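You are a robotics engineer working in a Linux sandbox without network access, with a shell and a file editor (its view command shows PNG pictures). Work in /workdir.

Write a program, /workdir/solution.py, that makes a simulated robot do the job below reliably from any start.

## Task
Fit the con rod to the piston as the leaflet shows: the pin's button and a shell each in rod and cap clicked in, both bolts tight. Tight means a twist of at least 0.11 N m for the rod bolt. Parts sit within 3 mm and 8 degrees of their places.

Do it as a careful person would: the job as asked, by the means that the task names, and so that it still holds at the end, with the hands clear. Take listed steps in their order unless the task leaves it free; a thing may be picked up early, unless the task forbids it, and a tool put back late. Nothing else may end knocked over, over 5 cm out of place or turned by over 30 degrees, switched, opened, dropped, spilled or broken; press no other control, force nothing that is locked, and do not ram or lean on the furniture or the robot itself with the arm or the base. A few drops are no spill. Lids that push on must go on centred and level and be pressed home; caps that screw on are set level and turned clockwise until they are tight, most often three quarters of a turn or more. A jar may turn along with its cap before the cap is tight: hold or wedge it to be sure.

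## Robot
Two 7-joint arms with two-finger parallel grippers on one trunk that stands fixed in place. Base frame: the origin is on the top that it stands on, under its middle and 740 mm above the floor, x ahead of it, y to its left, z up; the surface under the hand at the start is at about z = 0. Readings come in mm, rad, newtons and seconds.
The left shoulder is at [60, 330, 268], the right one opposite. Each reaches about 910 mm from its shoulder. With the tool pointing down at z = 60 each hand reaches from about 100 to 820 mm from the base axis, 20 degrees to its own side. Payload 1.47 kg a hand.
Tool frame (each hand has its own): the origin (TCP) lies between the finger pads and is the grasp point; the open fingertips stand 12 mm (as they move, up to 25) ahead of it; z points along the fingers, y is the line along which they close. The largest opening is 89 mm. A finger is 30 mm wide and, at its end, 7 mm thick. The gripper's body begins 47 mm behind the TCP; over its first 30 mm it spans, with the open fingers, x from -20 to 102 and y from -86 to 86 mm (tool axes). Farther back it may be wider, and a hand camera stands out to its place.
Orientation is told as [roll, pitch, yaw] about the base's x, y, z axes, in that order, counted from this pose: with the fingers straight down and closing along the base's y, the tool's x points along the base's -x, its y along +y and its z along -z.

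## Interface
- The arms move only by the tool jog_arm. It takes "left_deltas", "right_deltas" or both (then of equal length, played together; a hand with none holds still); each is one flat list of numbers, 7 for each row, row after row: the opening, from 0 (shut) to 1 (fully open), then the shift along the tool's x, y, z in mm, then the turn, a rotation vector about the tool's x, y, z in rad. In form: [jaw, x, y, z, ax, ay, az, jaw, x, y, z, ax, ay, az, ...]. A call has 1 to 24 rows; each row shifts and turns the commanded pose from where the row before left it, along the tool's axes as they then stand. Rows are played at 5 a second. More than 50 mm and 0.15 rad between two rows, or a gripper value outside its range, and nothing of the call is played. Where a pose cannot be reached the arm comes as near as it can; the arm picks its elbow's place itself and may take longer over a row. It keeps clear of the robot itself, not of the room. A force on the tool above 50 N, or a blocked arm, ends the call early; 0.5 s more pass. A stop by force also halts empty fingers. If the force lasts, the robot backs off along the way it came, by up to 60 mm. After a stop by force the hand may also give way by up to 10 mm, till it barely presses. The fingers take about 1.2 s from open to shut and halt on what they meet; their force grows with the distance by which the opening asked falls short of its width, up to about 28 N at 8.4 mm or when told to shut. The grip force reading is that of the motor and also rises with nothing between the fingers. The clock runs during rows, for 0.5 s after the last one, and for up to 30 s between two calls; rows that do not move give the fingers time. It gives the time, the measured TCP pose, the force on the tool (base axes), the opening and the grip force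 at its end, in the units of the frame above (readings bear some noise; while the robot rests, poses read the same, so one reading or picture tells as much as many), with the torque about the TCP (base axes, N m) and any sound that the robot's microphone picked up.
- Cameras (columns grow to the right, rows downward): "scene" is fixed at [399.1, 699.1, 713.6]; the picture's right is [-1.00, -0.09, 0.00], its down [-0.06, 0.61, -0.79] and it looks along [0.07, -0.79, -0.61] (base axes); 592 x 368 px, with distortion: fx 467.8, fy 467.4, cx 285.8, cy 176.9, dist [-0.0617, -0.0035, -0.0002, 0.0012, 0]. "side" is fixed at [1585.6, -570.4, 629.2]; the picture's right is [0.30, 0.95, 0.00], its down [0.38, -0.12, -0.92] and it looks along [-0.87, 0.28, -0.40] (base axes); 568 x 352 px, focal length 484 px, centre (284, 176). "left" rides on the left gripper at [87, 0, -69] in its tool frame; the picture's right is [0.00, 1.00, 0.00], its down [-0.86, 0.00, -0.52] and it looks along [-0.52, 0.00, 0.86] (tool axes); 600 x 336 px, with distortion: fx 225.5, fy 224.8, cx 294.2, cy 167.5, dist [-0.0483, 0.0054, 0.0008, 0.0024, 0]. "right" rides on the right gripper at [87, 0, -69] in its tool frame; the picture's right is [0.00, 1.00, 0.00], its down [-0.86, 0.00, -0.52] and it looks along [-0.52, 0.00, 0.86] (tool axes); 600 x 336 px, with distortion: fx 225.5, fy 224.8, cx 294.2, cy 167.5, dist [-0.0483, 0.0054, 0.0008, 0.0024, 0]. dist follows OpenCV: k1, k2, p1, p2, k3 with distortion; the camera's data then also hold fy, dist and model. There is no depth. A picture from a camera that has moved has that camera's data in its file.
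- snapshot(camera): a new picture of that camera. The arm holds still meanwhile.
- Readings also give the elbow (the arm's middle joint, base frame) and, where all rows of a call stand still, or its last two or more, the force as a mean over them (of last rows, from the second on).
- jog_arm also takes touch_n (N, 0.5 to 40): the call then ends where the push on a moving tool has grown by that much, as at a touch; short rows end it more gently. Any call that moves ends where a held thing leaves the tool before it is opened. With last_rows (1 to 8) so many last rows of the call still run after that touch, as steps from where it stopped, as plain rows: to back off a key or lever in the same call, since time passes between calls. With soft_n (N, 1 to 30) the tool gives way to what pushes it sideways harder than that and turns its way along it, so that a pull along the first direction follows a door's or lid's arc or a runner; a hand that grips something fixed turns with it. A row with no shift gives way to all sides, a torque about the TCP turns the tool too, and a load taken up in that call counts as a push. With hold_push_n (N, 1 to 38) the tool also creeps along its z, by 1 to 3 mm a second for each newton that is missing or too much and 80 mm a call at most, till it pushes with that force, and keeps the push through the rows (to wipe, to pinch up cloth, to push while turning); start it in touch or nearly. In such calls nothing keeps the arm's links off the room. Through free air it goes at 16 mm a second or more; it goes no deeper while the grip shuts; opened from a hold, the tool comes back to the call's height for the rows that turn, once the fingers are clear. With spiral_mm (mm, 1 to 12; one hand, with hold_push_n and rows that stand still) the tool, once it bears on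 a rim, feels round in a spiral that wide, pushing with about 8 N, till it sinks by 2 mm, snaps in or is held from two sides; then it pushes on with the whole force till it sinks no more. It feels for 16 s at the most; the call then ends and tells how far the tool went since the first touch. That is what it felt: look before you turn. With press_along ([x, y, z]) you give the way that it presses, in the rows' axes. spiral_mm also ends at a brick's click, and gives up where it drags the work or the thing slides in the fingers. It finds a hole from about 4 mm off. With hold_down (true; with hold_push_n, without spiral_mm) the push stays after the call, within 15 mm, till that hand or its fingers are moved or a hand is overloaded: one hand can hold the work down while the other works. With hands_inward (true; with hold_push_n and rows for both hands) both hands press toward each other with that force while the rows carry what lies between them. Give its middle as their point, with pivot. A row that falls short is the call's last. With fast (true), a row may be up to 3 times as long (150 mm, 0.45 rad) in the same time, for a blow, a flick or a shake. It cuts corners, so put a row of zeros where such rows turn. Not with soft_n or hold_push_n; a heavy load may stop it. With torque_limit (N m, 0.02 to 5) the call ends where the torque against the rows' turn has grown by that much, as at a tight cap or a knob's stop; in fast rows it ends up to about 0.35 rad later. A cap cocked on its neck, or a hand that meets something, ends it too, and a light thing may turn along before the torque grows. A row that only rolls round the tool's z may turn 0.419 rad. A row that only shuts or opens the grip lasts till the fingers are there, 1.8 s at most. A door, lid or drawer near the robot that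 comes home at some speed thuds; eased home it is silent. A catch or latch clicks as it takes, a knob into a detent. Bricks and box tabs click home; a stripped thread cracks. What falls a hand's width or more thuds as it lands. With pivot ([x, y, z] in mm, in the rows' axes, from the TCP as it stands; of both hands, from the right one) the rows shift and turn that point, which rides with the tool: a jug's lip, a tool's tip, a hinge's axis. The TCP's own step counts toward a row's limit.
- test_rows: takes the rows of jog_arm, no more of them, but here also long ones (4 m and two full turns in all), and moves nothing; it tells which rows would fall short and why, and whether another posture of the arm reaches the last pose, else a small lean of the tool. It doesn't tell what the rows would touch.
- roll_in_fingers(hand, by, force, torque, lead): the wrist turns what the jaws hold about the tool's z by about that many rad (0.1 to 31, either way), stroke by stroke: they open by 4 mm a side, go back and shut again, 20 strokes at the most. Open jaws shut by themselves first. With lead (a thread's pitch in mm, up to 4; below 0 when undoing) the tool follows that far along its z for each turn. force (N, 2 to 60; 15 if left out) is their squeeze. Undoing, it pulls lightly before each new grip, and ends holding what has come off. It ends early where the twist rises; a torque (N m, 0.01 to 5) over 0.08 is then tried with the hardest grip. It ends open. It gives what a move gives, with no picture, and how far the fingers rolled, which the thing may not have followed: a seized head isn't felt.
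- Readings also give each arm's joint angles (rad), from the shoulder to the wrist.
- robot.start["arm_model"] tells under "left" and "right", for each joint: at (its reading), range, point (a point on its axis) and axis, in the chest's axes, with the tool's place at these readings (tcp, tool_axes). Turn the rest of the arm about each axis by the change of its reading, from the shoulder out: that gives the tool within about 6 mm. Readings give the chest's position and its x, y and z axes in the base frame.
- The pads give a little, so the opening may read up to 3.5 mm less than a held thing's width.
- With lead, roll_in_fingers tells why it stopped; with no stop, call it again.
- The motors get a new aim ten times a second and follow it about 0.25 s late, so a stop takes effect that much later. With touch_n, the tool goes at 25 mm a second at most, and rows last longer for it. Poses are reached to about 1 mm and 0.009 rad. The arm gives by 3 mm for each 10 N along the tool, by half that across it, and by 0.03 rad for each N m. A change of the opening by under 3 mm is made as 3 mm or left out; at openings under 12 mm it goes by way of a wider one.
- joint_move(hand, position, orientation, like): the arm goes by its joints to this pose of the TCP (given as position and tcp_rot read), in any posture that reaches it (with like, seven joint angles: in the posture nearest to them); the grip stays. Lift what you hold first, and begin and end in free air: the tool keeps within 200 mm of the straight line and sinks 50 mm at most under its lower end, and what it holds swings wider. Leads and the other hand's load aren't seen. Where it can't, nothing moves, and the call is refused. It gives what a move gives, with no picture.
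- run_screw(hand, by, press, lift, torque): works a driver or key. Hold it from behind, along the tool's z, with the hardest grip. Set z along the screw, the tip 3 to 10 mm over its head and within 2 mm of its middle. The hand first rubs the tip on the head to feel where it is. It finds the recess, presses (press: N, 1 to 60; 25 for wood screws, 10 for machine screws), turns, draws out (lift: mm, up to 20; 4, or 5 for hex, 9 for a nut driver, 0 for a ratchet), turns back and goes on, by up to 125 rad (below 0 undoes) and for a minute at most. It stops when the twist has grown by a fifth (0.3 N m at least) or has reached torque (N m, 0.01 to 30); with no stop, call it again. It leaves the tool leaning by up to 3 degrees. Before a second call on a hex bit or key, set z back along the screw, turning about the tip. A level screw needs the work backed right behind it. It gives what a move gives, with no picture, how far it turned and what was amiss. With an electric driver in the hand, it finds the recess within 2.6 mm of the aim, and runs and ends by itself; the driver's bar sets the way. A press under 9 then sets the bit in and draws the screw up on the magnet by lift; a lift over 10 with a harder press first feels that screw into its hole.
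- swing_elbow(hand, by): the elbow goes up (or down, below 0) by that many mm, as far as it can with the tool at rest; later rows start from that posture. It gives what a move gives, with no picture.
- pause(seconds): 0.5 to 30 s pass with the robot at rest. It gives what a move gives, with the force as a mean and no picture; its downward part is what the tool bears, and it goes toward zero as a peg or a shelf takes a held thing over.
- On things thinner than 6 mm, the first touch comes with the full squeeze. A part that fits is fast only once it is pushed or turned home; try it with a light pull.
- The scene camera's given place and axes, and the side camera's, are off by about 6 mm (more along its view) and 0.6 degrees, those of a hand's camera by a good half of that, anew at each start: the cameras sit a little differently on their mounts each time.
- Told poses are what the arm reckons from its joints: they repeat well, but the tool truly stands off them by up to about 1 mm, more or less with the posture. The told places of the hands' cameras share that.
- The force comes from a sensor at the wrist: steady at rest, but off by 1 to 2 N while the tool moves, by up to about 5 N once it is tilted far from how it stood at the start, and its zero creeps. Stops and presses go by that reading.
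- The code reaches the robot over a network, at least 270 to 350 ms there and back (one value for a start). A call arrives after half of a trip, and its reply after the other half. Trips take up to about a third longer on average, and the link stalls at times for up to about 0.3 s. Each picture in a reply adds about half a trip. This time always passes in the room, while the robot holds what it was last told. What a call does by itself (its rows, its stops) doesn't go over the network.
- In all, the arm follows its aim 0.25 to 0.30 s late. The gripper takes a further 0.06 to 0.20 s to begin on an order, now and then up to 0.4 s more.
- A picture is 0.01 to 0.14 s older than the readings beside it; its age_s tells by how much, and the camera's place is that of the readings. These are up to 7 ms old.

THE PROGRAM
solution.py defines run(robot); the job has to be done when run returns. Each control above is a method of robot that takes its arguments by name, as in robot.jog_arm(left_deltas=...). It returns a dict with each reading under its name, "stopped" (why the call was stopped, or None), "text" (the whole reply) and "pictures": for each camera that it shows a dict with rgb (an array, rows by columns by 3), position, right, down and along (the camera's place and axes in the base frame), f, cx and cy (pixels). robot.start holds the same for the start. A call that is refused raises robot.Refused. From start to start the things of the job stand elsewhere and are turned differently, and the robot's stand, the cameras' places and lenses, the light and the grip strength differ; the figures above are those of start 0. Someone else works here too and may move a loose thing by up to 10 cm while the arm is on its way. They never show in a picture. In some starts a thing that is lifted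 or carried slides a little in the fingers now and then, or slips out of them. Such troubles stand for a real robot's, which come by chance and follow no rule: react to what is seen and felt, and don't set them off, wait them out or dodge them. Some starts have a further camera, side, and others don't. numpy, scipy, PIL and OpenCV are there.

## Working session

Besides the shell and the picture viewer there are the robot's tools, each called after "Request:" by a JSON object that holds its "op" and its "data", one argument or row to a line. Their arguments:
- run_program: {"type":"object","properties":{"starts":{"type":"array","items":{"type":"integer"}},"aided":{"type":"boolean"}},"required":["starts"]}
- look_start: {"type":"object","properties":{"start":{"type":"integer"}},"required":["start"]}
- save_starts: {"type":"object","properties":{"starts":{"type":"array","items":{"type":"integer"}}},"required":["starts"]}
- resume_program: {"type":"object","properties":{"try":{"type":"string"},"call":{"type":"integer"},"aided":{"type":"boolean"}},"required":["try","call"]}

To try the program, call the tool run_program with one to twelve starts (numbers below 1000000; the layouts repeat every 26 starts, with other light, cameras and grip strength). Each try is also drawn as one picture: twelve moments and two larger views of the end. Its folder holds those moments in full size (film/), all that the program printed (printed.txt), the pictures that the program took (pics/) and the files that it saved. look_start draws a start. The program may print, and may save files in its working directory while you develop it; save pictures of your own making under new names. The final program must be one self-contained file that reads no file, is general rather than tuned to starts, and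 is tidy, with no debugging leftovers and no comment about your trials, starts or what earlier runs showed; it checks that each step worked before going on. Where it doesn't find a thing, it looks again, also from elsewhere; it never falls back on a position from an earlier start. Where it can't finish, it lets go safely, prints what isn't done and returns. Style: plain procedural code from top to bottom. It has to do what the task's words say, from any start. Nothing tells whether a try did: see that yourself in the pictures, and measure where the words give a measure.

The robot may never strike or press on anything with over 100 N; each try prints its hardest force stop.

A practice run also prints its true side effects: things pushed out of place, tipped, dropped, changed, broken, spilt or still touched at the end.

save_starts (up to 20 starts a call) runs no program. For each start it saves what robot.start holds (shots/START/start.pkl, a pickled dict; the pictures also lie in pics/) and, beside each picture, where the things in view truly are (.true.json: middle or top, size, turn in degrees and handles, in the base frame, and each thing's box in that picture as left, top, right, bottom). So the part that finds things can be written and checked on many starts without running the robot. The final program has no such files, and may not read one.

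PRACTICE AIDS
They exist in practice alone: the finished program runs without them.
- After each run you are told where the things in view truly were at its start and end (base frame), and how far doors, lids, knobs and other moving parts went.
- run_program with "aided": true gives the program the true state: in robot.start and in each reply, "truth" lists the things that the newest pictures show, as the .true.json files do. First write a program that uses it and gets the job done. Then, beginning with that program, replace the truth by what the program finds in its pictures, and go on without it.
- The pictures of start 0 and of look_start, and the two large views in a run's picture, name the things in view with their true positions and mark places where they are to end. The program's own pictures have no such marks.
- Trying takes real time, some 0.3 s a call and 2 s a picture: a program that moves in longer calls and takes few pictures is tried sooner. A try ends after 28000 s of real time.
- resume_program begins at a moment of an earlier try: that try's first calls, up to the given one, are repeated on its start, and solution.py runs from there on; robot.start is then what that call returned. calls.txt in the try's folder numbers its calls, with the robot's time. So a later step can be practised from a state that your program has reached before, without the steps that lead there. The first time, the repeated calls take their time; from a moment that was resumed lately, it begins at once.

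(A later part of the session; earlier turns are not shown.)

```bash
cd /workdir && cat src/58_grasp.py src/60_handle.py
```

```text
# ----------------------------------------------------------------------------------------------
# Choosing a hand and a hold
# ----------------------------------------------------------------------------------------------
def holds(point, closing, lead, depth, width, tilts, fits=True, cost=0.0, margin=8.0):
    """Ways to hold a part: dicts with its pose in the tool frame, and whether it can be fitted from there.

    The fingers close along `closing` on `width`, and come at `point` along `lead`, tilted about the closing
    axis. Their foremost edge or corner ends `depth` beyond that point. All this is in the part's frame.
    The tilts come in the order of preference."""
    found = []
    for rank, tilt in enumerate(tilts):
        for side in SIDES:
            R = axes(rot(closing * rad(tilt)) @ lead, side * closing)
            way = lead @ R
            share = np.clip(way[0] / 0.35, -1, 1)
            corner = np.array([13 * share, 0, tip(width) - 2])
            ahead = 2 + 13 * abs(way[0]) * (1 - abs(share))
            tool = frame(np.asarray(point) + lead * (depth - ahead) - R @ corner, R)
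            found.append({"part": inv(tool), "pad": corner - 5 * EZ, "width": width, "open": min(width + 2 * margin, FULL_GAP),
                          "fits": fits, "cost": cost + 0.25 * rank})
    return found


def spins(count):
    return [turn(EZ, a) for a in np.arange(count) * 2 * np.pi / count]


def rolled(found, angles):
    """The same holds further round a ring."""
    return [{**hold, "part": hold["part"] @ turn(EY, rad(angle)), "cost": hold["cost"] + abs(angle) / 20} for angle in angles for hold in found]


SHELL_HOLDS = (rolled(holds((0, 0, -25.1), EY, -EZ, -2.5, 22, (0,)), (0, 18, -18))
               + holds((0, 0, 0), EX, -EZ, 12, 50, (0, 20, -20, 38, -38), False, 0.3) + holds((0, 0, 0), EX, EZ, -2, 50, (0,), False, 0.3)
               + holds((0, 0, -8), EX, EY, 8, 50, (0,), False, 0.3))
CAP_HOLDS = (rolled(holds((0, 0, 32.5), EY, -EZ, 12, 24, (0,)), (0, 15, -15)) + holds((32, 0, 0), EY, EZ, 16, 24, (0,), False)
             + holds((27, 0, 0), EY, EZ, 20, 24, (25, -25, 45, -45), False, 0.3) + holds((BOLT_SPAN + 2, 0, 17), EZ, EY, 9, 34, (0, 30, -30), False, 1))
HOLDS = {"rod": holds((0, 0, -78), EX, EY, 9.5, 26.5, (-30, -42, -18, -7), margin=5) + holds((0, 0, -55), EX, EY, 9.5, 29, (10, 28), False),
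         "pin": holds((0, 4, 31.3), EX, -EZ, 15, 23.8, (65, 78, 50, 90)),
         "button": holds((0, 0, 20), EX, -EZ, 9.5, 23.8, (45, 58, 32, 75, 90)) + holds((0, 0, 0), EX, EZ, 8, 11, (0, 25), False)
         + holds((0, 0, 20), EX, -EZ, 8, 23.8, (0,), False),
         "dowel": holds((0, 0, 8), EX, -EZ, 6.5, 12, (0, 25, 45)),
         "copper shell": SHELL_HOLDS, "bright shell": SHELL_HOLDS, "cap": CAP_HOLDS, "lined cap": CAP_HOLDS,
         "bolt": holds((0, 0, 7), EX, -EY, 6, 16, (35, 22, 48, 10)) + holds((0, 0, 0), EX, -EY, 6, 16, (-15, -35), False)}
SPINS = {kind: spins(12 if kind in ("pin", "button", "dowel", "bolt") else 2) for kind in HOLDS}
SAME = {kind: SPINS[kind] + [UPSIDE_DOWN @ G for G in SPINS[kind] if kind in ("pin", "dowel")] for kind in HOLDS}

# The way of each part into its seat, in the seat's frame: from where it is aimed to where it is let go.
SHELL_WAY = [shift(z=38), shift(z=2.7)]
WAYS = {"rod": [shift(0, -90, 45), shift(z=45), shift()], "pin": [shift(z=72), shift(z=21)], "button": [shift(z=20), shift(z=2.5)],
        "dowel": [shift(z=20), shift()], "copper shell": SHELL_WAY, "bright shell": SHELL_WAY, "lined cap": [shift(z=24), shift()],
        "bolt": [shift(z=58), shift(z=21)]}


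def cover_balls(kind, X):
    """Balls that cover a part at the pose X."""
    cells, member = np.unique(np.round((POINTS[kind] - MIDDLE[kind]) / 18), axis=0, return_inverse=True)
    groups = [apply(X, POINTS[kind][member.ravel() == i]) for i in range(len(cells))]
    return np.array([[*group.mean(axis=0), norm(group - group.mean(axis=0), axis=1).max()] for group in groups])


def passage(poses, gaps, skip):
    """A cost for leading the gripper through the poses with these openings; infinite if it does not fit.

    The fingers may touch the obstacles that are named in skip."""
    stations = np.array(dense(poses, 12, 0.1))
    balls = np.concatenate([gripper_balls(gap) for gap in gaps])
    fingers = balls[:, 3] < 5
    near, low = tool_room(stations, balls[fingers], skip)
    if near.min() < 0.5 or low.min() < 0.8:
        return np.inf
    own = distances(stations[:, None, :3, 3] + balls[:, :3] @ np.swapaxes(stations[:, :3, :3], 1, 2), sum(robot_obstacles().values(), []))
    wide = min(np.min(tool_room(stations, balls[~fingers])), np.min(own - balls[:, 3]) - 5)
    return 1.5 * max(1 - near.min() / 6, 0) ** 2 + 2.5 * max(1 - wide / 18, 0) ** 2 if wide > 1.5 else np.inf


def cheapest(options, hands=HANDS, toward=None):
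    """The best of options (dicts with poses and a cost) with the hand for it and its postures, or None."""
    best = None
    for option in sorted(options, key=lambda o: o["cost"]):
        if option["cost"] + 0.3 >= (best["cost"] if best else np.inf):
            break
        for hand in hands:
            cost, q = course(hand, option["poses"], toward=toward)
            if len(q) and (not best or option["cost"] + cost[0] < best["cost"]):
                best = {**option, "cost": option["cost"] + cost[0], "postures": q, "hand": hand}
    return best


def pick_options(part, hold):
    """Ways to take a part from the bench with a hold: the poses for a first look, for a second one and for the grasp."""
    found = []
    for G in SAME[part["kind"]]:
        grasp = part["T"] @ G @ inv(hold["part"])
        if grasp[2, 2] > -0.45 or abs(grasp[2, 1]) > 0.55:
            continue
        grasp = moved(grasp, max(1.5 - tool_room([grasp], gripper_balls(hold["width"])[:20])[1][0], 0) * EZ * (abs(grasp[2, 1]) < 0.2))
        for back, opening, extra in ((EZ, hold["open"], 0), (-grasp[:3, 2], hold["open"], 0.3), (EZ, hold["width"] + 7, 1)):
            poses = [moved(grasp, 50 * back + 60 * EZ), moved(grasp, 50 * back), grasp]
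            cost = passage(poses, (opening, hold["width"]), [part["name"]])
            if cost < np.inf:
                found.append({"poses": poses, "hold": hold, "open": opening, "T": part["T"] @ G, "cost": cost + extra + 3 * abs(grasp[2, 1])})
            if cost < 0.5:
                break
    return found


def place_options(seat, turns, way, hold, skip):
    """Ways to lead what a hold has along its way into a seat: a pose further out, the poses of that way, and the retreat."""
    found = []
    for G in turns:
        poses = [seat @ G @ station @ inv(hold["part"]) for station in way]
        if poses[0][2, 2] > 0.1:
            continue
        leave = poses[-1] @ shift(z=-55)
        cost = passage([poses[-1], leave], [hold["open"]], skip)
        for first in (moved(poses[0], 55 * EZ), poses[0] @ shift(z=-55)) if cost < np.inf else ():
            more = passage([first, *poses], [hold["width"]], skip)
            if more < np.inf:
                found.append({"poses": [first, *poses, leave], "hold": hold, "turn": G, "cost": max(cost, more)})
            if more < 0.5:
                break
    return found


def swaps(kind, giving):
    """The holds that the other hand can take while one has a part: (cost, number of the hold, its pose in the first tool's frame)."""
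    own = np.concatenate([gripper_balls(gap) for gap in (giving["width"], giving["width"] + 8)])
    found = []
    for number, hold in enumerate(HOLDS[kind] if kind in ("pin", "button", "lined cap") else []):
        balls = np.concatenate([gripper_balls(gap) for gap in (hold["width"], hold["open"])])
        poses = np.array([giving["part"] @ G @ inv(hold["part"]) for G in SAME[kind]])
        poses = poses[poses[:, 2, 2] < 0.3]
        if len(poses):
            centres = poses[:, None, :3, 3] + balls[:, :3] @ np.swapaxes(poses[:, :3, :3], 1, 2)
            room = np.min([apart(centres - back * poses[:, None, :3, 2], balls[:, 3], own) for back in (0, 12)], axis=0)
            found += [(4 + 2 * max(1 - r / 8, 0) ** 2 + 0.5 * (1 + T[2, 2]), number, T) for r, T in zip(room, poses) if r > 1.0]
    return found


def prospects(kind, seat, skip):
    """For each hand and hold, what it would cost to get a part from there into its seat, with two handovers at most,
    and the posture for that if it needs none."""
    found = {}
    for number, hold in enumerate(HOLDS[kind]):
        options = place_options(seat, SPINS[kind], WAYS[kind], hold, skip) if hold["fits"] else []
        for hand in HANDS:
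            best = cheapest(options, [hand])
            found[hand, number] = (best["cost"] + hold["cost"], best["postures"][0]) if best else (np.inf, None)
    offers = [swaps(kind, hold) for hold in HOLDS[kind]]
    for _ in range(2):
        found = {(hand, number): min([found[hand, number]] + [(HOLDS[kind][number]["cost"] + cost + found[OTHER[hand], other][0], None)
                                                              for cost, other, _ in offers[number]], key=lambda entry: entry[0])
                 for hand, number in found}
    return found


def plan_pick(part, onward):
    """The best way to take a part, given the prospects from there on."""
    best, options = None, {}
    for (hand, number), (later, toward) in sorted(onward.items(), key=lambda entry: entry[1][0]):
        if later + 0.5 >= (best["cost"] if best else np.inf):
            break
        if number not in options:
            options[number] = pick_options(part, HOLDS[part["kind"]][number])
        option = cheapest(options[number], [hand], toward)
        if option and (not best or option["cost"] + later < best["cost"]):
            best = {**option, "cost": option["cost"] + later, "later": later}
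    return best


# ----------------------------------------------------------------------------------------------
# Taking, passing on and putting down
# ----------------------------------------------------------------------------------------------
def known(kind):
    """The loose part of this kind that was seen best, or None."""
    return max((part for part in S["loose"] if part["kind"] == kind), key=lambda part: part["score"], default=None)


def find(kind):
    """A loose part of this kind; if none is known, it is looked for where it was last, and then all over the bench."""
    grid = [apply(S["F"], (u, v, 0)) for v in (-130, 40, 210) for u in (-110, 110, -330, 330, -520, 500)]
    last = S["last seen"].get(kind)
    if last is not None:
        grid = [last * [1, 1, 0] + 70 * heading(angle) for angle in (0, np.pi)] + sorted(grid, key=lambda spot: norm(spot - last))
    for spot in grid:
        if known(kind):
            break
        review(tour([spot], 300), spot, 260)
    if not known(kind):
        raise Hopeless(f"the {kind} is nowhere to be seen")
    S["last seen"][kind] = centre(known(kind))
    return known(kind)


def set_held(hand, kind, hold, X):
    S["held"][hand] = {**hold, "kind": kind, "meant": hold.get("meant", hold["part"]), "part": X, "balls": cover_balls(kind, X)}


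def let_go(hand, opening):
    set_gap(hand, opening)
    S["held"].pop(hand, None)


def lie_in_fingers(views, held):
    """The pose of a held part in these views, which have the same tool pose, and whether it has slid."""
    tool, model = views[0]["tool"], SHAPES[held["kind"]]
    T, pad = tool @ held["part"], apply(tool, held["pad"])
    R = axes(pad - views[0]["camera"][:3, 3], tool[:3, 1])
    same, quality = fit(views, model, T, freedoms(pad, R, (0.4, 0.3, 0.15), (0.5, 0.8, 0.5)), search=False)
    if quality > 0.55:
        return same, False
    other, better = max((fit(views, model, T, freedoms(pad, R, (slide, 0.3, slide / 3), (1, swivel, 1)))
                         for slide, swivel in ((1.5, 4), (4, 12), (4, 12))), key=lambda found: found[1])
    return (other, True) if better > max(quality + 0.08, 0.25) else (same, False)


def examine(hand):
    """Takes a picture and finds in it how the part lies in the fingers; gives the view, with the part as part of the gripper.

    A slide is believed only if it still shows together with a second picture, which has another background."""
    view, held, here = look(hand), S["held"][hand], commanded(hand)
    T, slid = lie_in_fingers([view], held)
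    if slid:
        glide(hand, here @ shift(z=-25))
        T, slid = lie_in_fingers([view, {**look(hand), "camera": view["camera"], "gripper": view["gripper"]}], held)
        glide(hand, here)
    set_held(hand, held["kind"], held, inv(view["tool"]) @ T)
    view["gripper"] = view["gripper"] + placed(T, PRISMS[held["kind"]])
    return view


def nearest_pick(hand, part, option, stage):
    """The same pick for a part that was seen anew, from the pose at which the hand stands."""
    options = sorted(pick_options(part, option["hold"]), key=lambda o: norm(o["poses"][stage] - option["poses"][stage]) + 10 * o["cost"]
                     + 200 * gap_between(o["poses"][2], option["poses"][2])[1]) if part else []
    if not options or np.any(np.greater(gap_between(options[0]["poses"][stage], pose(hand)), (25, 0.35))):
        raise Trouble("the part is not where it was")
    if not len(course(hand, [pose(hand)] + options[0]["poses"][1:], joints(hand))[0]):
        raise Trouble("the part is out of this posture's reach")
    return options[0]


def update(part):
    set_loose([part if other["name"] == part["name"] else other for other in S["loose"]])
    return next(other for other in S["loose"] if other["T"] is part["T"])


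def take(part, option):
    """Looks at a part twice on the way down, grips it and lifts it."""
    kind, hand, hold = part["kind"], take_up(option), option["hold"]
    set_gap(hand, option["open"])
    views = [look(hand)]
    review(views, centre(part), 130)
    part = min((p for p in S["loose"] if p["kind"] == kind), key=lambda p: norm(centre(p) - centre(part)), default=None)
    part = part and update(identify(views, part) or part)
    option = nearest_pick(hand, part, option, 0)
    glide(hand, option["poses"][1])
    views.append(read_bench(look(hand)))
    still = judge(views[1:], part)
    if still and (still["score"] < 0.12 or norm(centre(still) - centre(part)) > 5):
        review(views[1:], centre(part), 130)
        glide(hand, option["poses"][0])
        raise Trouble(f"the {kind} is not where it was")
    part = update(identify(views, part) or part)
    option = nearest_pick(hand, part, option, 1)
    above, near, grasp = option["poses"]
    if abs(reading(hand, "finger_gap") - option["open"]) > 3:
        set_gap(hand, option["open"])
    glide(hand, near)
    line(hand, blend(near, grasp, 0.7), grasp, step=4, touch_n=5)
    if gap_between(pose(hand), grasp)[0] > 3 or abs(set_gap(hand, 0) - hold["width"] + 1) > 5:
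        set_gap(hand, option["open"])
        line(hand, near, above)
        set_loose([p for p in S["loose"] if p["name"] != part["name"]])
        lose(kind, centre(part))
        raise Trouble(f"the fingers did not get hold of the {kind}")
    X = inv(pose(hand)) @ option["T"]
    set_held(hand, kind, hold, moved(X, (hold["part"][1, 3] - X[1, 3]) * EY))
    set_loose([p for p in S["loose"] if p["name"] != part["name"]])
    glide(hand, moved(grasp, 12 * EZ), near, above, step=12)
    examine(hand)


def put_down(hand, onward=None):
    """Lays what a hand holds on a free spot of the bench, from which it can be taken to its seat if that is asked."""
    held, kind = S["held"][hand], S["held"][hand]["kind"]
    spots = [apply(S["F"], (u, v, 0)) for u in np.arange(-420, 421, 70) for v in np.arange(-170, 250, 70)]
    spots = [spot for spot in spots if distances(np.array([spot + 10 * EZ, spot + 90 * EZ]), obstacles()).min() > SIZE[kind] + 55]
    spots.sort(key=lambda spot: norm(spot - (360, 0, 0)) + 0.5 * norm(spot - S["F"][:3, 3]))
    best = None
    for rest in sorted(range(len(RESTS[kind])), key=lambda rest: RESTS[kind][rest][2]):
        for count, spot in enumerate(spots[:8]):
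            for angle in rad(np.arange(0, 360, 60)):
                T = turn(EZ, angle) @ RESTS[kind][rest][0]
                part = {"kind": kind, "rest": rest, "name": "", "score": 0.3, "T": moved(T, (spot - apply(T, MIDDLE[kind])) * [1, 1, 0])}
                option = cheapest(pick_options(part, held), [hand])
                again = option and (plan_pick(part, onward) if onward else {"cost": 0.0})
                if again and (not best or option["cost"] + again["cost"] < best[0]):
                    best = option["cost"] + again["cost"], option, part
            if best and best[0] < 2 + 1.5 * count:
                break
        if best:
            break
    else:
        raise Hopeless(f"there is no way to put the {kind} down")
    _, option, part = best
    go(hand, option["postures"]) if OTHER[hand] in S["held"] else take_up(option)
    examine(hand)
    above, near, grasp = (T @ held["part"] @ inv(S["held"][hand]["part"]) for T in option["poses"])
    glide(hand, near)
    line(hand, moved(grasp, -1.0 * EZ), step=4, touch_n=4)
    let_go(hand, option["open"])
    glide(hand, near, above)
    set_loose(S["loose"] + [part])


def hand_over(giver, hold, relative):
    """Passes a part in mid-air to the other hand, which takes it at this pose in the giver's tool frame."""
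    taker, held = OTHER[giver], S["held"][giver]
    inward = {hand: unit((0.25, -np.sign(SHOULDER[hand][1]), -0.5)) for hand in HANDS}
    attitudes = Rotation.random(1500, RANDOM).as_matrix()
    attitudes = attitudes[np.argsort(-attitudes[:, :, 2] @ inward[giver] - attitudes @ relative[:3, 2] @ inward[taker])[:40]]
    spots = sorted(((x, y, z) for x in (350, 480) for y in (-130, 0, 130) for z in (260, 380)),
                   key=lambda spot: spot[2] + abs(spot[1]) + 3 * max(200 - norm(spot[:2] - S["F"][:2, 3]), 0))
    best = None
    for count, (R, spot) in enumerate((R, spot) for spot in spots for R in attitudes):
        if best and best[0] < 1 + count / 40:
            break
        giving, taking = [frame(spot, R), frame(spot, R) @ shift(z=-70)], [frame(spot, R) @ relative @ shift(z=z) for z in (-75, 0)]
        cost = passage(giving, [held["open"]], ()) + passage(taking, [hold["open"]], ())
        first, mine = course(giver, giving) if cost < np.inf else ([], [])
        second, theirs = course(taker, taking, other=arm_cover(giver, mine[0])[:len(ARM_BALLS)]) if len(mine) else ([], [])
        if len(theirs) and (not best or cost + first[0] + second[0] < best[0]):
            best = cost + first[0] + second[0], mine, theirs
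    if not best:
        raise Trouble("the hands found no place to meet")
    take_up({"hand": giver, "postures": best[1]})
    examine(giver)
    set_gap(taker, hold["open"])
    go(taker, best[2])
    kind, G = held["kind"], inv(held["part"]) @ relative @ hold["part"]
    T = pose(giver) @ S["held"][giver]["part"]
    for back in (75, 35):
        glide(taker, T @ G @ inv(hold["part"]) @ shift(z=-back))
        seen, quality = fit([look(taker)], SHAPES[kind], T, freedoms(apply(T, MIDDLE[kind]), np.eye(3), (1.2, 1.2, 1.2), (1, 1, 1)))
        T = seen if quality > 0.25 else T
    grasp = T @ G @ inv(hold["part"])
    glide(taker, grasp @ shift(z=-25))
    line(taker, grasp, step=4, touch_n=5)
    if gap_between(pose(taker), grasp)[0] > 3 or abs(set_gap(taker, 0) - hold["width"] + 1) > 5:
        set_gap(taker, hold["open"])
        line(taker, grasp @ shift(z=-90))
        raise Trouble(f"the {taker} hand did not get hold of the {kind}")
    set_held(taker, kind, hold, inv(pose(taker)) @ T @ G)
    let_go(giver, held["width"] + 8)
    glide(giver, commanded(giver) @ shift(z=-70), step=12)
    park(giver)
    examine(taker)


def fetch(kind, seat, skip):
    """Gets a part into a hand that can lead it into its seat, and gives the way to do that."""
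    onward = prospects(kind, seat, skip)
    for _ in range(6):
        hand = next(iter(S["held"]), None)
        if not hand:
            part = find(kind)
            option = plan_pick(part, onward)
            if not option or option["cost"] - option["later"] > 4.5:
                aside = plan_pick(part, {(hand, number): (HOLDS[kind][number]["cost"], None) for hand, number in onward})
                option = aside if aside and (not option or aside["cost"] + 4.5 < option["cost"] - option["later"]) else option
            if not option:
                raise Hopeless(f"the {kind} lies where no hand can take it")
            take(part, option)
            continue
        held = S["held"][hand]
        slide = held["part"] @ inv(held["meant"])
        good = held["fits"] and norm(apply(slide, held["pad"]) - held["pad"]) < 6 and norm(rotvec(slide[:3, :3])) < 0.35
        direct = cheapest(place_options(seat, SPINS[kind], WAYS[kind], held, skip), [hand]) if good else None
        cost, number, relative = min(((c + onward[OTHER[hand], n][0], n, T) for c, n, T in swaps(kind, held)), key=lambda o: o[0], default=(np.inf,) * 3)
        if direct and direct["cost"] < cost + 1:
            return direct
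        if cost < np.inf:
            hand_over(hand, HOLDS[kind][number], relative)
        else:
            put_down(hand, onward)
    raise Trouble(f"the {kind} did not come into a good hold")
```

```bash
cd /workdir && cat src/65_fit_in.py src/70_job.py dev.py
```

```text
# ----------------------------------------------------------------------------------------------
# Putting parts into their seats
# ----------------------------------------------------------------------------------------------
# How far each thing in the fixture may have shifted and turned since it was last seen, along and about its own axes.
PLAY = {"fixture": ((0, 0, 0), (0, 0, 0)), "piston": ((0.3, 0.3, 0), (0, 0, 1.0)), "rod": ((0.5, 0.7, 0.5), (0.4, 0.4, 1.0)),
        "pin": ((0.3, 0.3, 1.0), (0, 0, 0)), "lined cap": ((0.5, 0.5, 0.5), (0.5, 0.5, 1.0))}
# For each part: the push at which its way in ends (N), how far beyond that end it is told to go, and how far short it may stop (mm).
STROKES = {"rod": (6, 5, 9), "pin": (6, 0, 4), "button": (5, 3, 3.5), "dowel": (4, 3, 2.5), "copper shell": (4, 3, 2.5),
           "bright shell": (4, 3, 2.5), "lined cap": (7, 5, 1.8), "bolt": (5, 0, 8)}
LEADING = {**{kind: (0, 0, 0) for kind in STROKES}, "pin": (0, 0, -31.3), "dowel": (0, 0, -8), "bolt": (0, 0, -47.7)}
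ASSEMBLY = ("piston", "rod", "lined cap")


def fitted(name):
    return S["fitted"][name][1]


def set_fitted(name, kind, T):
    S["fitted"][name] = kind, T
    if kind in ("rod", "lined cap", "bolt"):
        S["obstacles"][name] = boxes(kind, T)


def fitted_prisms(but=None):
    return [p for name, (kind, T) in S["fitted"].items() if name not in ("leaflet", but) for p in placed(T, PRISMS[kind])]


def refresh(view):
    """Fits the things in the fixture to a view, and gives the shift by which this arm in this posture sees them all."""
    names = [name for name in PLAY if name in S["fitted"]]
    blocks = [freedoms(view["tool"][:3, 3], np.eye(3), (0.8, 0.8, 0.8), (0.15, 0.15, 0.15))]
    blocks += [freedoms(fitted(name)[:3, 3], fitted(name)[:3, :3], *PLAY[name]) for name in names]

    def only(*numbers):
        return np.concatenate([ways * (number in numbers) for number, ways in enumerate(blocks)])

    sights = [(view, SHAPES[name], fitted(name), only(0, number), view["gripper"] + fitted_prisms(name)) for number, name in enumerate(names, 1)]
    amount, quality = max((align(sights, search) for search in (False, True)), key=lambda found: found[1])
    if quality < 0.15:
        return np.eye(4)
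    for number, name in enumerate(names, 1):
        set_fitted(name, name, displaced(fitted(name), amount @ only(number)))
    return displaced(view["tool"], amount @ only(0)) @ inv(view["tool"])


def in_fixture(name, offset):
    """A seat on a thing in the fixture: a function that gives its pose, as a view shows it if one is passed."""
    return lambda view=None: (refresh(view) if view else np.eye(4)) @ fitted(name) @ offset


def in_cap(view=None):
    """The seat of the shell in the cap, which lies on the bench."""
    cap = find("cap")
    if view:
        seen = judge([read_bench(view)], cap)
        if seen and seen["score"] < 0.12:
            review([view], centre(cap), 130)
            raise Trouble("the cap is not where it was")
        set_loose([seen if seen and part is cap else part for part in S["loose"]])
    return known("cap")["T"] @ UPSIDE_DOWN


def near_things():
    """What the fingers may touch at a seat."""
    return [*ASSEMBLY, *(part["name"] for part in S["loose"] if part["kind"] == "cap")]


def feel(hand, way, push, radius):
    """Presses along a way and feels round in a spiral until what the hand holds sinks in."""
    play(hand, [np.r_[S["jaw"][hand], np.zeros(6)]] * 2, hold_push_n=push, spiral_mm=radius, press_along=(way @ pose(hand)[:3, :3]).tolist())
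    S["aim"][hand] = pose(hand)


def insert(kind, seat):
    """Fetches a part, leads it into its seat and lets go; gives the hand, drawn back, and the seat as that hand saw it."""
    option = fetch(kind, seat(), near_things())
    hand, way, (push, beyond, slack) = take_up(option), WAYS[kind], STROKES[kind]
    there = seat()

    def tool_at(station):
        return there @ option["turn"] @ station @ inv(S["held"][hand]["part"])

    def short():
        return (inv(there) @ pose(hand) @ S["held"][hand]["part"])[2, 3] - way[-1][2, 3]

    for attempt in range(3):
        for _ in range(3):
            glide(hand, tool_at(way[0]), step=12)
            there = seat(examine(hand))
            if np.all(np.less(gap_between(pose(hand), tool_at(way[0])), (3, 0.06))):
                break
        glide(hand, tool_at(way[0]))
        if len(way) == 2 or not line(hand, tool_at(way[1]), step=8, touch_n=6):
            settle(hand, tool_at(way[-2]), apply(S["held"][hand]["part"], LEADING[kind]))
            play(hand, rows_between(hand, tool_at(way[-2]), tool_at(shift(z=-beyond) @ way[-1]), 3), touch_n=push)
            if short() > slack and kind != "rod":
                feel(hand, -there[:3, 2], push + 2, 2.5 + attempt)
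            if short() <= slack:
                break
            glide(hand, moved(commanded(hand), (way[-2][2, 3] - way[-1][2, 3] - short() + 6) * there[:3, 2]), step=6)
    else:
        glide(hand, tool_at(way[0]), option["poses"][0], step=12)
        raise Trouble(f"the {kind} did not go into its seat")
    left_at = pose(hand) @ S["held"][hand]["part"]
    let_go(hand, S["held"][hand]["open"])
    glide(hand, pose(hand) @ shift(z=-55), step=12)
    return hand, there @ option["turn"], left_at


def inspect(hand, kind, seat, T, spread):
    """Looks whether a part is in its seat, about at the pose T; gives its pose in the seat's frame."""
    view = look(hand)
    there = seat(view)
    seen, quality = fit([view], SHAPES[kind], T, freedoms(apply(T, MIDDLE[kind]), there[:3, :3], *spread), fitted_prisms())
    if quality < 0.2:
        lose(kind, T[:3, 3])
        raise Trouble(f"the {kind} is not in its seat")
    return inv(there) @ seen


def press(seat, fingertips, turns, start, push, touched=()):
    """Presses shut fingertips along a seat's axis; gives how far short of its place the part then is, and the hand."""
    way = [shift(z=start), shift()]
    option = cheapest([{**o, "cost": o["cost"] + hold["cost"]} for hold in fingertips
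                       for o in place_options(seat(), turns, way, hold, [*near_things(), *touched])])
    if not option:
        raise Hopeless("no hand gets there to press")
    set_gap(option["hand"], 0)
    hand, first = take_up(option), option["poses"][0]
    there = seat(look(hand))
    aim, end = (there @ option["turn"] @ station @ inv(option["hold"]["part"]) for station in way)
    glide(hand, aim, step=12)
    settle(hand, aim)
    rows = rows_between(hand, aim, moved(end, -(push / 1.0 + 3) * there[:3, 2]), 3)
    if not play(hand, rows[:int(start / 3) - 2], touch_n=push):
        play(hand, rows[int(start / 3) - 2:], touch_n=push)
    short = (pose(hand)[:3, 3] - end[:3, 3]) @ there[:3, 2]
    glide(hand, aim, first, step=10)
    return short, hand


def click_home(name, seat, fingertips, turns, push):
    """Presses a part until it is heard to snap in, or stands home under a push that is firmer each time."""
    for extra in (0, 3, 6):
        short, hand = press(seat, fingertips, turns, 14, push + extra)
        if short < -3:
            raise Hopeless(f"the {name} is not in its seat")
        if any("snap" in sound or "click" in sound for sound in S["heard"]) and short < 2.5:
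            return hand
    if short > 1.2:
        raise Hopeless(f"the {name} did not click in")
    return hand


def tighten(name, seat):
    """Turns a bolt down by its head until the twist is reached."""
    hold = holds((0, 0, 13.8), EX, -EZ, 11, 15, (0,), margin=6)[0]
    option = cheapest(place_options(seat(), SPINS["bolt"], [shift(z=45), shift()], hold, [*ASSEMBLY, name]))
    if not option:
        raise Hopeless(f"no hand gets to the {name}")
    set_gap(option["hand"], hold["open"])
    hand = take_up(option)
    glide(hand, option["poses"][1])
    proud = (inv(seat()) @ S["fitted"].pop(name)[1])[2, 3]
    view = look(hand)
    there = seat(view)
    seen, quality = fit([view], SHAPES["bolt"], there @ shift(z=proud), freedoms(there[:3, 3], there[:3, :3], (0.4, 0.4, 2), (0.5, 0.5, 0)), fitted_prisms())
    proud = (inv(there) @ seen)[2, 3] if quality > 0.25 else proud
    set_fitted(name, "bolt", seat() @ shift(z=proud))
    grasp = there @ option["turn"] @ shift(z=proud) @ inv(hold["part"])
    glide(hand, moved(grasp, 22 * EZ))
    settle(hand, moved(grasp, 22 * EZ))
    line(hand, grasp, step=4, touch_n=5)
    for _ in range(5):
        reply = call("roll_in_fingers", hand=hand, by=20, force=15, torque=0.16, lead=1.25)
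        S["aim"][hand], S["jaw"][hand] = pose(hand), reading(hand, "finger_gap") / FULL_GAP
        tight = "rose to the torque" in (reply["stopped"] or "")
        set_gap(hand, hold["open"])
        if tight:
            break
        proud = max(proud - 3.2, 0)
        line(hand, there @ option["turn"] @ shift(z=proud) @ inv(hold["part"]), step=3, touch_n=5)
    glide(hand, moved(pose(hand), 50 * EZ), step=12)
    proud = press(seat, holds((0, 0, 13.8), EX, -EZ, 0, 0, (0,), margin=0), SPINS["bolt"], 22, 5, [name])[0]
    set_fitted(name, "bolt", seat() @ shift(z=max(proud, 0)))
    if not tight or proud > 2:
        raise Trouble(f"the {name} is not tight yet")


# ----------------------------------------------------------------------------------------------
# The job
# ----------------------------------------------------------------------------------------------
def begin(robot):
    """Takes in the start, sets each hand's camera right on its own fingers, and gives the views so far."""
    S.update({"robot": robot, "reply": robot.start, "obstacles": robot_obstacles(), "unknown height": 270.0, "fitted": {},
              "loose": [], "dropped": set(), "last seen": {}, "held": {}, "heard": [], "jaw": {hand: 1.0 for hand in HANDS},
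              "to fit": ["rod", "pin", "button", "dowel", "dowel", "copper shell", "bright shell", "cap", "bolt", "bolt"]})
    pictures = robot.start["pictures"]
    S["aim"] = {hand: pose(hand) for hand in HANDS}
    S["told mount"] = {hand: inv(pose(hand)) @ told_camera(pictures[hand]) for hand in HANDS}
    S["mount"] = dict(S["told mount"])
    views = [hand_view(name, picture) if name in HANDS else read_picture(picture, told_camera(picture)) for name, picture in pictures.items()]
    for hand in HANDS:
        own = [view for view in views if view.get("hand") == hand]
        glide(hand, moved(pose(hand), max(345 - pose(hand)[2, 3], 0) * EZ), step=40)
        for gap in (45, 14):
            set_gap(hand, gap)
            own.append(look(hand))
        calibrate_on_fingers(own)
        views += own[1:]
    return views


def survey(views):
    """Finds the fixture, the piston, the leaflet and the loose parts."""
    F = rough_fixture(views)[0]
    for height in (430, 480, 530):
        set_fixture(F)
        choose_parking()
        views = views + tour([apply(F, (u, v, 0)) for u in (-330, 0, 330) for v in (-100, 200)], height)
        hand_views = [view for view in views if "hand" in view]
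        seen, quality = calibrate_on_fixture(hand_views, rough_fixture(views)[0])
        agrees, F = gap_between(seen, F)[0] < 60 and quality > 0.3, seen
        if agrees:
            break
    else:
        raise Trouble("the fixture was not found")
    set_fixture(F)
    piston = fit(hand_views, SHAPES["piston"], F, freedoms(F[:3, 3], np.eye(3), (0.5, 0.5, 0), (0, 0, 2)), placed(F, PRISMS["fixture"]))[0]
    S["fitted"] = {"fixture": ("fixture", F), "piston": ("piston", piston)}
    hand_views = [view for view in hand_views if not 30 < view["gap"] < 60]
    leaflet, score = find_leaflet(hand_views)
    if score > 1:
        S["fitted"]["leaflet"] = ("leaflet", leaflet)
        S["obstacles"]["leaflet"] = [block(leaflet, (-215, -100 + 0.72 * z, z), (215, 100, z + 30)) for z in range(0, 270, 30)]
    S["unknown height"] = 0.0
    review(hand_views)
    return views


def used(kind):
    S["to fit"].remove(kind)


def fit_rod():
    seat = in_fixture("fixture", shift(z=SPLIT_HEIGHT))
    hand, _, left_at = insert("rod", seat)
    T = inspect(hand, "rod", seat, left_at, ((0.7, 1, 1), (0.7, 0.7, 1.5)))
    set_fitted("rod", "rod", seat() @ (T if T[0, 0] > 0 else T @ HALF_TURN))
    used("rod")
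    if norm(T[:3, 3]) > 4:
        raise Hopeless("the rod does not hang in its pockets")


def fit_pin():
    seat = in_fixture("piston", shift(z=BORE_HEIGHT) @ ALONG_Y)
    if "pin" in S["to fit"]:
        _, there, left_at = insert("pin", seat)
        S["proud"] = (inv(there) @ left_at)[2, 3]
        used("pin")
    for push in (8, 12, 16):
        S["proud"], _ = press(seat, holds((0, 7.5, 31.3), EX, -EZ, 0, 0, (45, 60, 32, 75, 88), margin=0), SPINS["pin"], S["proud"] + 8, push)
        if S["proud"] < 3:
            return set_fitted("pin", "pin", seat() @ shift(z=max(S["proud"], 0)))
    raise Hopeless("the pin does not go home")


def fit_button():
    seat = in_fixture("piston", shift(0, -21.3, BORE_HEIGHT) @ ALONG_Y)
    if "button" in S["to fit"]:
        S["heard"] = []
        insert("button", seat)
        used("button")
    click_home("button", seat, holds((0, 0, 20), EX, -EZ, 0, 0, (45, 60, 32, 75, 88), margin=0), SPINS["button"], 12)
    set_fitted("button", "button", seat())


def fit_dowel(side):
    seat = in_fixture("rod", shift(side * BOLT_SPAN, 0, 2))
    hand, there, _ = insert("dowel", seat)
    T = inspect(hand, "dowel", seat, there, ((0.5, 0.5, 1.5), (3, 3, 0)))
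    used("dowel")
    set_fitted(f"dowel {side}", "dowel", seat())
    if T[2, 3] > 2.5 and press(seat, holds((0, 0, 8), EX, -EZ, 0, 0, (0,), margin=0), SPINS["dowel"], 14, 8)[0] > 2.5:
        raise Hopeless("a dowel does not go down into its seat")


def fit_shell(kind, seat):
    if kind in S["to fit"]:
        S["heard"] = []
        insert(kind, seat)
        used(kind)
    return click_home(kind, seat, rolled(holds((0, 0, -16.6), EY, -EZ, 0, 0, (0,), margin=0), (0, 12, -12)), SPINS[kind], 30)


def fit_copper_shell():
    fit_shell("copper shell", in_fixture("rod", np.eye(4)))
    set_fitted("copper shell", "copper shell", fitted("rod"))


def fit_bright_shell():
    fit_shell("bright shell", in_cap)
    S["to fit"][S["to fit"].index("cap")] = "lined cap"
    set_loose([{**part, "kind": "lined cap"} if part["kind"] == "cap" else part for part in S["loose"]])


def fit_cap():
    seat = in_fixture("rod", np.eye(4))
    hand, _, left_at = insert("lined cap", seat)
    T = inspect(hand, "lined cap", seat, left_at, ((0.7, 0.7, 1), (1.5, 1.5, 1.5)))
    set_fitted("lined cap", "lined cap", seat() @ (T if T[0, 0] > 0 else T @ HALF_TURN))
    used("lined cap")


def bolt_seat(side):
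    return in_fixture("lined cap", shift(side * BOLT_SPAN, 0, CAP_HEIGHT))


def set_bolt(side):
    hand, there, _ = insert("bolt", bolt_seat(side))
    T = inspect(hand, "bolt", bolt_seat(side), there @ shift(z=9), ((0.4, 0.4, 5), (0.5, 0.5, 0)))
    set_fitted(f"bolt {side}", "bolt", bolt_seat(side)() @ shift(z=T[2, 3]))
    used("bolt")


def tighten_bolt(side):
    tighten(f"bolt {side}", bolt_seat(side))


STEPS = [("the rod in the piston", fit_rod), ("the pin", fit_pin), ("the pin's button", fit_button),
         ("the first dowel", fit_dowel, -1), ("the second dowel", fit_dowel, 1), ("the shell in the rod", fit_copper_shell),
         ("the shell in the cap", fit_bright_shell), ("the cap on the rod", fit_cap), ("the first bolt", set_bolt, -1),
         ("the second bolt", set_bolt, 1), ("tightening the first bolt", tighten_bolt, -1), ("tightening the second bolt", tighten_bolt, 1)]


def do_step(name, step, *given):
    for _ in range(10):
        try:
            return step(*given)
        except Trouble as trouble:
            print(f"{name}: {trouble}; trying again")
    raise Hopeless("it failed too often")


def run(robot):
    done = 0
    try:
        survey(begin(robot))
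        for step in STEPS:
            do_step(*step)
            done += 1
    except (Trouble, Hopeless) as trouble:
        print(f"stopped: {trouble}. Not done:", ", ".join(step[0] for step in STEPS[done:]))
    for hand in HANDS:
        park(hand)

# ---------------- development helpers (not part of the final program)
import time,pickle,os,traceback
np.set_printoptions(precision=2,suppress=True,linewidth=170)
def slim(v): return {**{k:x for k,x in v.items() if k not in ('light','slants','rgb','free','green','shade','foreign')},'rgb':v['rgb'].astype(np.uint8)}
def dump(tag,views=()):
    pickle.dump(dict(views=[slim(v) for v in views],S={k:x for k,x in S.items() if k not in ('robot','reply')},reply={k:x for k,x in S['reply'].items() if k!='pictures'}),open(tag+'.pkl','wb'))
def T2vec(T): return np.r_[T[:3,3],np.degrees(rotvec(T[:3,:3]))]
class Logged:
    def __init__(s,robot): s.r=robot; s.start=robot.start; s.Refused=robot.Refused; s.f=open('log.txt','w'); s.n=0; s.t=time.time()
    def __getattr__(s,name):
        def f(**k):
            short={a[:(1 if 'deltas' in a else 4)]:(len(b)//7 if 'deltas' in a else np.round(b,2).tolist() if isinstance(b,list) else b) for a,b in k.items() if a not in('position','orientation','like','hand')}
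            h=k.get('hand') or k.get('camera') or ('left' if 'left_deltas' in k else 'right'); s.n+=1
            try: r=getattr(s.r,name)(**k)
            except s.Refused as e: s.n-=1; note('  ',name,short,'REFUSED',str(e)[:40],joints(h),np.array(k.get('like',0))*MIRROR[h],np.array(k.get('position',0)).round()); raise
            if name=='snapshot': note(s.n,name,h); LAST['truth']=r.get('truth'); return r
            extra=[l for l in r['text'].split('\n') if not l.startswith(('clock','left_','right_','chest','left joints','right joints','stopped'))]
            note(s.n,name[:5],h[0],short or '',r[h+'_position'],'f',r[h+'_contact_force'],'g',r[h+'_finger_gap'],(r['stopped'] or '').replace('the force on the tool changed by as much as was asked; the commanded pose now lies on the row','touch|').split('|')[0][:150],extra or '',('dq %.2f'%np.abs(np.array(r[h+'_joint angles'])-k['like']).max() if 'like' in k else ''))
            return r
        return f
import re
def note(*a): print(re.sub(r'np.float64|array|[\'(){},]','',' '.join(map(str,a))).replace('  ',' '),file=LOG[0].f,flush=True)
LOG=[]; LAST={}
def logged(robot): LOG.append(Logged(robot)); return LOG[0]
_align=align
def align(sights,search):
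    amount,q=_align(sights,search); LAST['all']=LAST.get('all',[])+[([(v,m,displaced(T,amount@w),c) for v,m,T,w,c in sights],q)]; return amount,q
def overlay(tag,sights):
    v=sights[-1][0]; px=[seen_edges(v,m,T,c)[1] for w,m,T,c in sights if w is v]
    a=np.concatenate(px) if len(sights)==1 or tag!='refresh' else px[-1]
    if not len(a): a=np.array([[200,100],[400,300]])
    lo,hi=np.maximum(a.min(0)-25,0).astype(int),(a.max(0)+25).astype(int); k=min(4,420/(hi-lo).max())
    im=cv2.resize((255*(v['rgb'][lo[1]:hi[1],lo[0]:hi[0],::-1]/255.)**.65).astype(np.uint8),None,fx=k,fy=k,interpolation=cv2.INTER_CUBIC)
    for i,p in enumerate(px):
        for x,y in (p-lo+.5)*k: cv2.circle(im,(int(x),int(y)),0,[(0,0,255),(0,255,255),(255,0,255),(255,255,0)][i%4],-1)
    os.makedirs('dbg',exist_ok=True); cv2.imwrite('dbg/%03d_%s.png'%(LOG[0].n,tag),im)
def watch(name,show):
    f=globals()[name]
    def g(*a,**k):
        LAST['all']=[]; t=time.time(); before=dict(S.get('held',{})); r=f(*a,**k); qs=LAST['all']
        txt=show(r,before,*a)
        if txt is not None:
            note('   #',name,txt,np.array([q for _,q in qs[-4:]]) if name in DRAW else '','%.0fs'%(time.time()-t) if time.time()-t>3 else '')
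            if name in DRAW and qs: overlay(name,max(qs[-4:] if name=='refresh' else qs[-1:],key=lambda e:e[1])[0] if name not in('examine','identify') else [(a[0][-1],SHAPES[r['kind']],r['T'],a[0][-1]['gripper'])] if name=='identify' else [(r,SHAPES[S['held'][a[0]]['kind']],r['tool']@S['held'][a[0]]['part'],gripper_prisms(a[0]))])
        return r
    globals()[name]=g
DRAW=('examine','refresh','inspect','identify')
def _n(o): return o and (o['hand'],[i for k in HOLDS for i,h in enumerate(HOLDS[k]) if h is o['hold']][:1],round(o['cost'],1))
NAMES={'rod':'con rod','pin':'gudgeon pin','button':'pin button','dowel':'ring dowel','copper shell':'copper bearing shell','bright shell':'bright bearing shell','cap':'rod cap','lined cap':'rod cap','bolt':'rod bolt'}
def versus(kind,T,R):
    ts=[t for t in (LAST.get('truth') or []) if t['name']==NAMES[kind]]
    if not ts: return 'TRUE?'
    c=apply(T,MIDDLE[kind]); t=min(ts,key=lambda t:norm(t['centre']-c)); tilt=np.degrees(np.arccos(abs(T[2,2])))
    return 'TRUE',((t['centre']-c)@R).round(1),'tilt %d/%.0f'%(t['tilt'],tilt)
watch('examine',lambda r,b,h:(S['held'][h]['kind'],(T2vec(S['held'][h]['part']@inv(b[h]['part'])@frame(b[h]['pad']))-np.r_[b[h]['pad'],0,0,0]).round(1),versus(S['held'][h]['kind'],LAST['tool']@S['held'][h]['part'],pose(h)[:3,:3])))
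watch('refresh',lambda r,b,v:(apply(r,v['tool'][:3,3])-v['tool'][:3,3],{n[:3]:T2vec(inv(S['F'])@fitted(n)).round(1).tolist() for n in ('piston','rod','lined cap') if n in S['fitted']}))
watch('inspect',lambda r,b,h,k,seat,*a:(k,T2vec(r).round(1),versus(k,seat()@r,seat()[:3,:3])))
watch('identify',lambda r,b,vs,p:r and (r['kind'],r['rest'],round(r['score'],2),centre(r).round(),(centre(r)-centre(p)).round(1),versus(r['kind'],r['T'],np.eye(3))))
watch('review',lambda r,b,*a:[(p['kind'][:3]+str(p['rest']),int(100*p['score'])) for p in S['loose']])
watch('fetch',lambda r,b,*a:(r['hand'],round(r['cost'],1),r['poses'][1][:3,2]))
watch('take',lambda r,b,p,o:(p['kind'],_n(o)))
watch('press',lambda r,b,*a:(round(r[0],1),r[1]))
watch('insert',lambda r,b,k,s:(k,T2vec(inv(r[1])@r[2])))
watch('put_down',lambda r,b,*a:'');watch('hand_over',lambda r,b,*a:'')
VIEWS=[]
_look=look
def look(hand):
    v=_look(hand); LAST['tool']=v['tool']; m=slim(v); m['rgb']=cv2.imencode('.png',m['rgb'])[1]
    os.makedirs('views',exist_ok=True); pickle.dump(dict(view=m,truth=LAST.get('truth'),S={k:x for k,x in S.items() if k not in ('robot','reply')},reply={k:x for k,x in S['reply'].items() if k!='pictures'}),open('views/%03d.pkl'%LOG[0].n,'wb')); return v
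_do_step=do_step
def do_step(name,*a):
    i=[s[0] for s in STEPS].index(name); dump('step%d'%i); note('=====',i,name,'call',LOG[0].n,'%.0fs'%(time.time()-LOG[0].t)); _do_step(name,*a)
_print=print
def print(*a,**k):
    if not k and LOG: note('!!!',*a)
    _print(*a,**k)
_run=run
def run(robot):
    robot=logged(robot)
    try: (resume(robot) if RESUME else _run(robot))
    except Exception: note(traceback.format_exc()); raise
    finally: note('===== end %.0fs'%(time.time()-LOG[0].t)); dump('end')
RESUME=None
def resume(robot):
    d,i,j=RESUME; S.update(pickle.loads(bytes.fromhex(STATE))); S.update(robot=robot,reply=robot.start)
    for step in STEPS[i:j]: do_step(*step)
```

```bash
cd /workdir; cat tools/lg.sh tools/rv.py tools/slides.py; ls runs | tail -30; df -h /workdir | tail -1
```

```text
# lg.sh RUN [from step] [to step]: the notes of a log without the plain moves
f=$(ls -d /workdir/runs/$1* | head -1)/log.txt
awk -v a="${2:-0}" -v b="${3:-99}" '/^===== [0-9]/{s=$2+0;on=(s>=a&&s<=b)} on||(a<0)' $f | grep -E "#|=====|!!!|stopped|heard|went since|Error|roll${X:+|$X}" | grep -v -E "# (review|take${N:+|$N})|REFUSED" | sed -E 's/stopped in row/row/; s/right hand: |left hand: //; s/ pis:.*\] \[/ [/; s/jog_a //; s/ +/ /g; s/\. / /g' | cut -c1-${W:-150}
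import pickle,json,sys,os,glob,time
exec(open('/workdir/tools/lib.py').read().replace('[1-5]*','[1-7]*'))
def rdir(run): return sorted(glob.glob(f'/workdir/runs/{run}*'))[0]
def rv(run,n,state=True):
    d=pickle.load(open(f'{rdir(run)}/views/{n:03d}.pkl','rb')); m=d['view']; rgb=cv2.imdecode(m['rgb'],1)
    if state: S.clear(); S.update(d['S']); S['reply']=d['reply']
    v=read_picture(dict(rgb=rgb,f=m['focal'][0],fy=m['focal'][1],cx=m['centre'][0],cy=m['centre'][1],dist=m['dist']),m['camera'])
    return {**m,**v,'truth':d['truth']}
def old(run,name,gap):
    r=rdir(run); d=pickle.load(open(r+'/end.pkl','rb')); S.update(d['S']); S['reply']=d['reply']
    p=json.load(open(f'{r}/pics/{name}.json')); p['rgb']=cv2.imread(f'{r}/pics/{name}.png')[:,:,::-1]; h=name.split('_')[1]
    tool=told_camera(p)@inv(S['told mount'][h]); v=read_picture(p,tool@S['mount'][h])
    v.update(hand=h,tool=tool,gap=gap,gripper=placed(tool,finger_prisms(gap)+knuckle_prisms(gap)),arms=np.zeros((0,4))); return v
import re,sys,glob,numpy as np
for f in sorted(sum([glob.glob(f'/workdir/runs/{a}*/log.txt') for a in sys.argv[1:]],[])):
    n=0; last=''; out=[]
    for l in open(f):
        if l[0].isdigit(): last=l.split()[0]
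        if 'left the fingers' in l: out.append(f'  {last} {l.strip()[:70]}')
        m=re.match(r'\s*# examine ([a-z ]+) \[(.*?)\] TRUE \[(.*?)\] tilt (\d+)/(\w+) \[(.*?)\]',l)
        if m:
            n+=1; d=np.array(m[2].split(),float); e=np.array(m[3].split(),float); t=int(m[4]); t=min(t,180-t); b=float(m[5])
            if np.abs(d[:3]).max()>1.2 or abs(d[4])>2 or np.abs(e).max()>2.4 or abs(t-b)>2: out.append(f'  {last} {m[1]} d={d[[0,2,4]]} err={e} tilt {t}/{b:.0f} q=[{m[6]}]')
    print(f.split('/')[-2],n); print('\n'.join(out))
017_start1
017_start11
017_start13
017_start15
017_start18
017_start19
017_start21
017_start22
017_start23
017_start25
018_start15
018_start21
019_start0
019_start11
019_start15
019_start19
019_start21
019_start23
020_start0
021_start0
022_start0
023_start0
024_start0
024_start2
025_start0
025_start1
025_start3
025_start5
025_start6
025_start9
/dev/vda        252G  2.7G   79G   4% /
```

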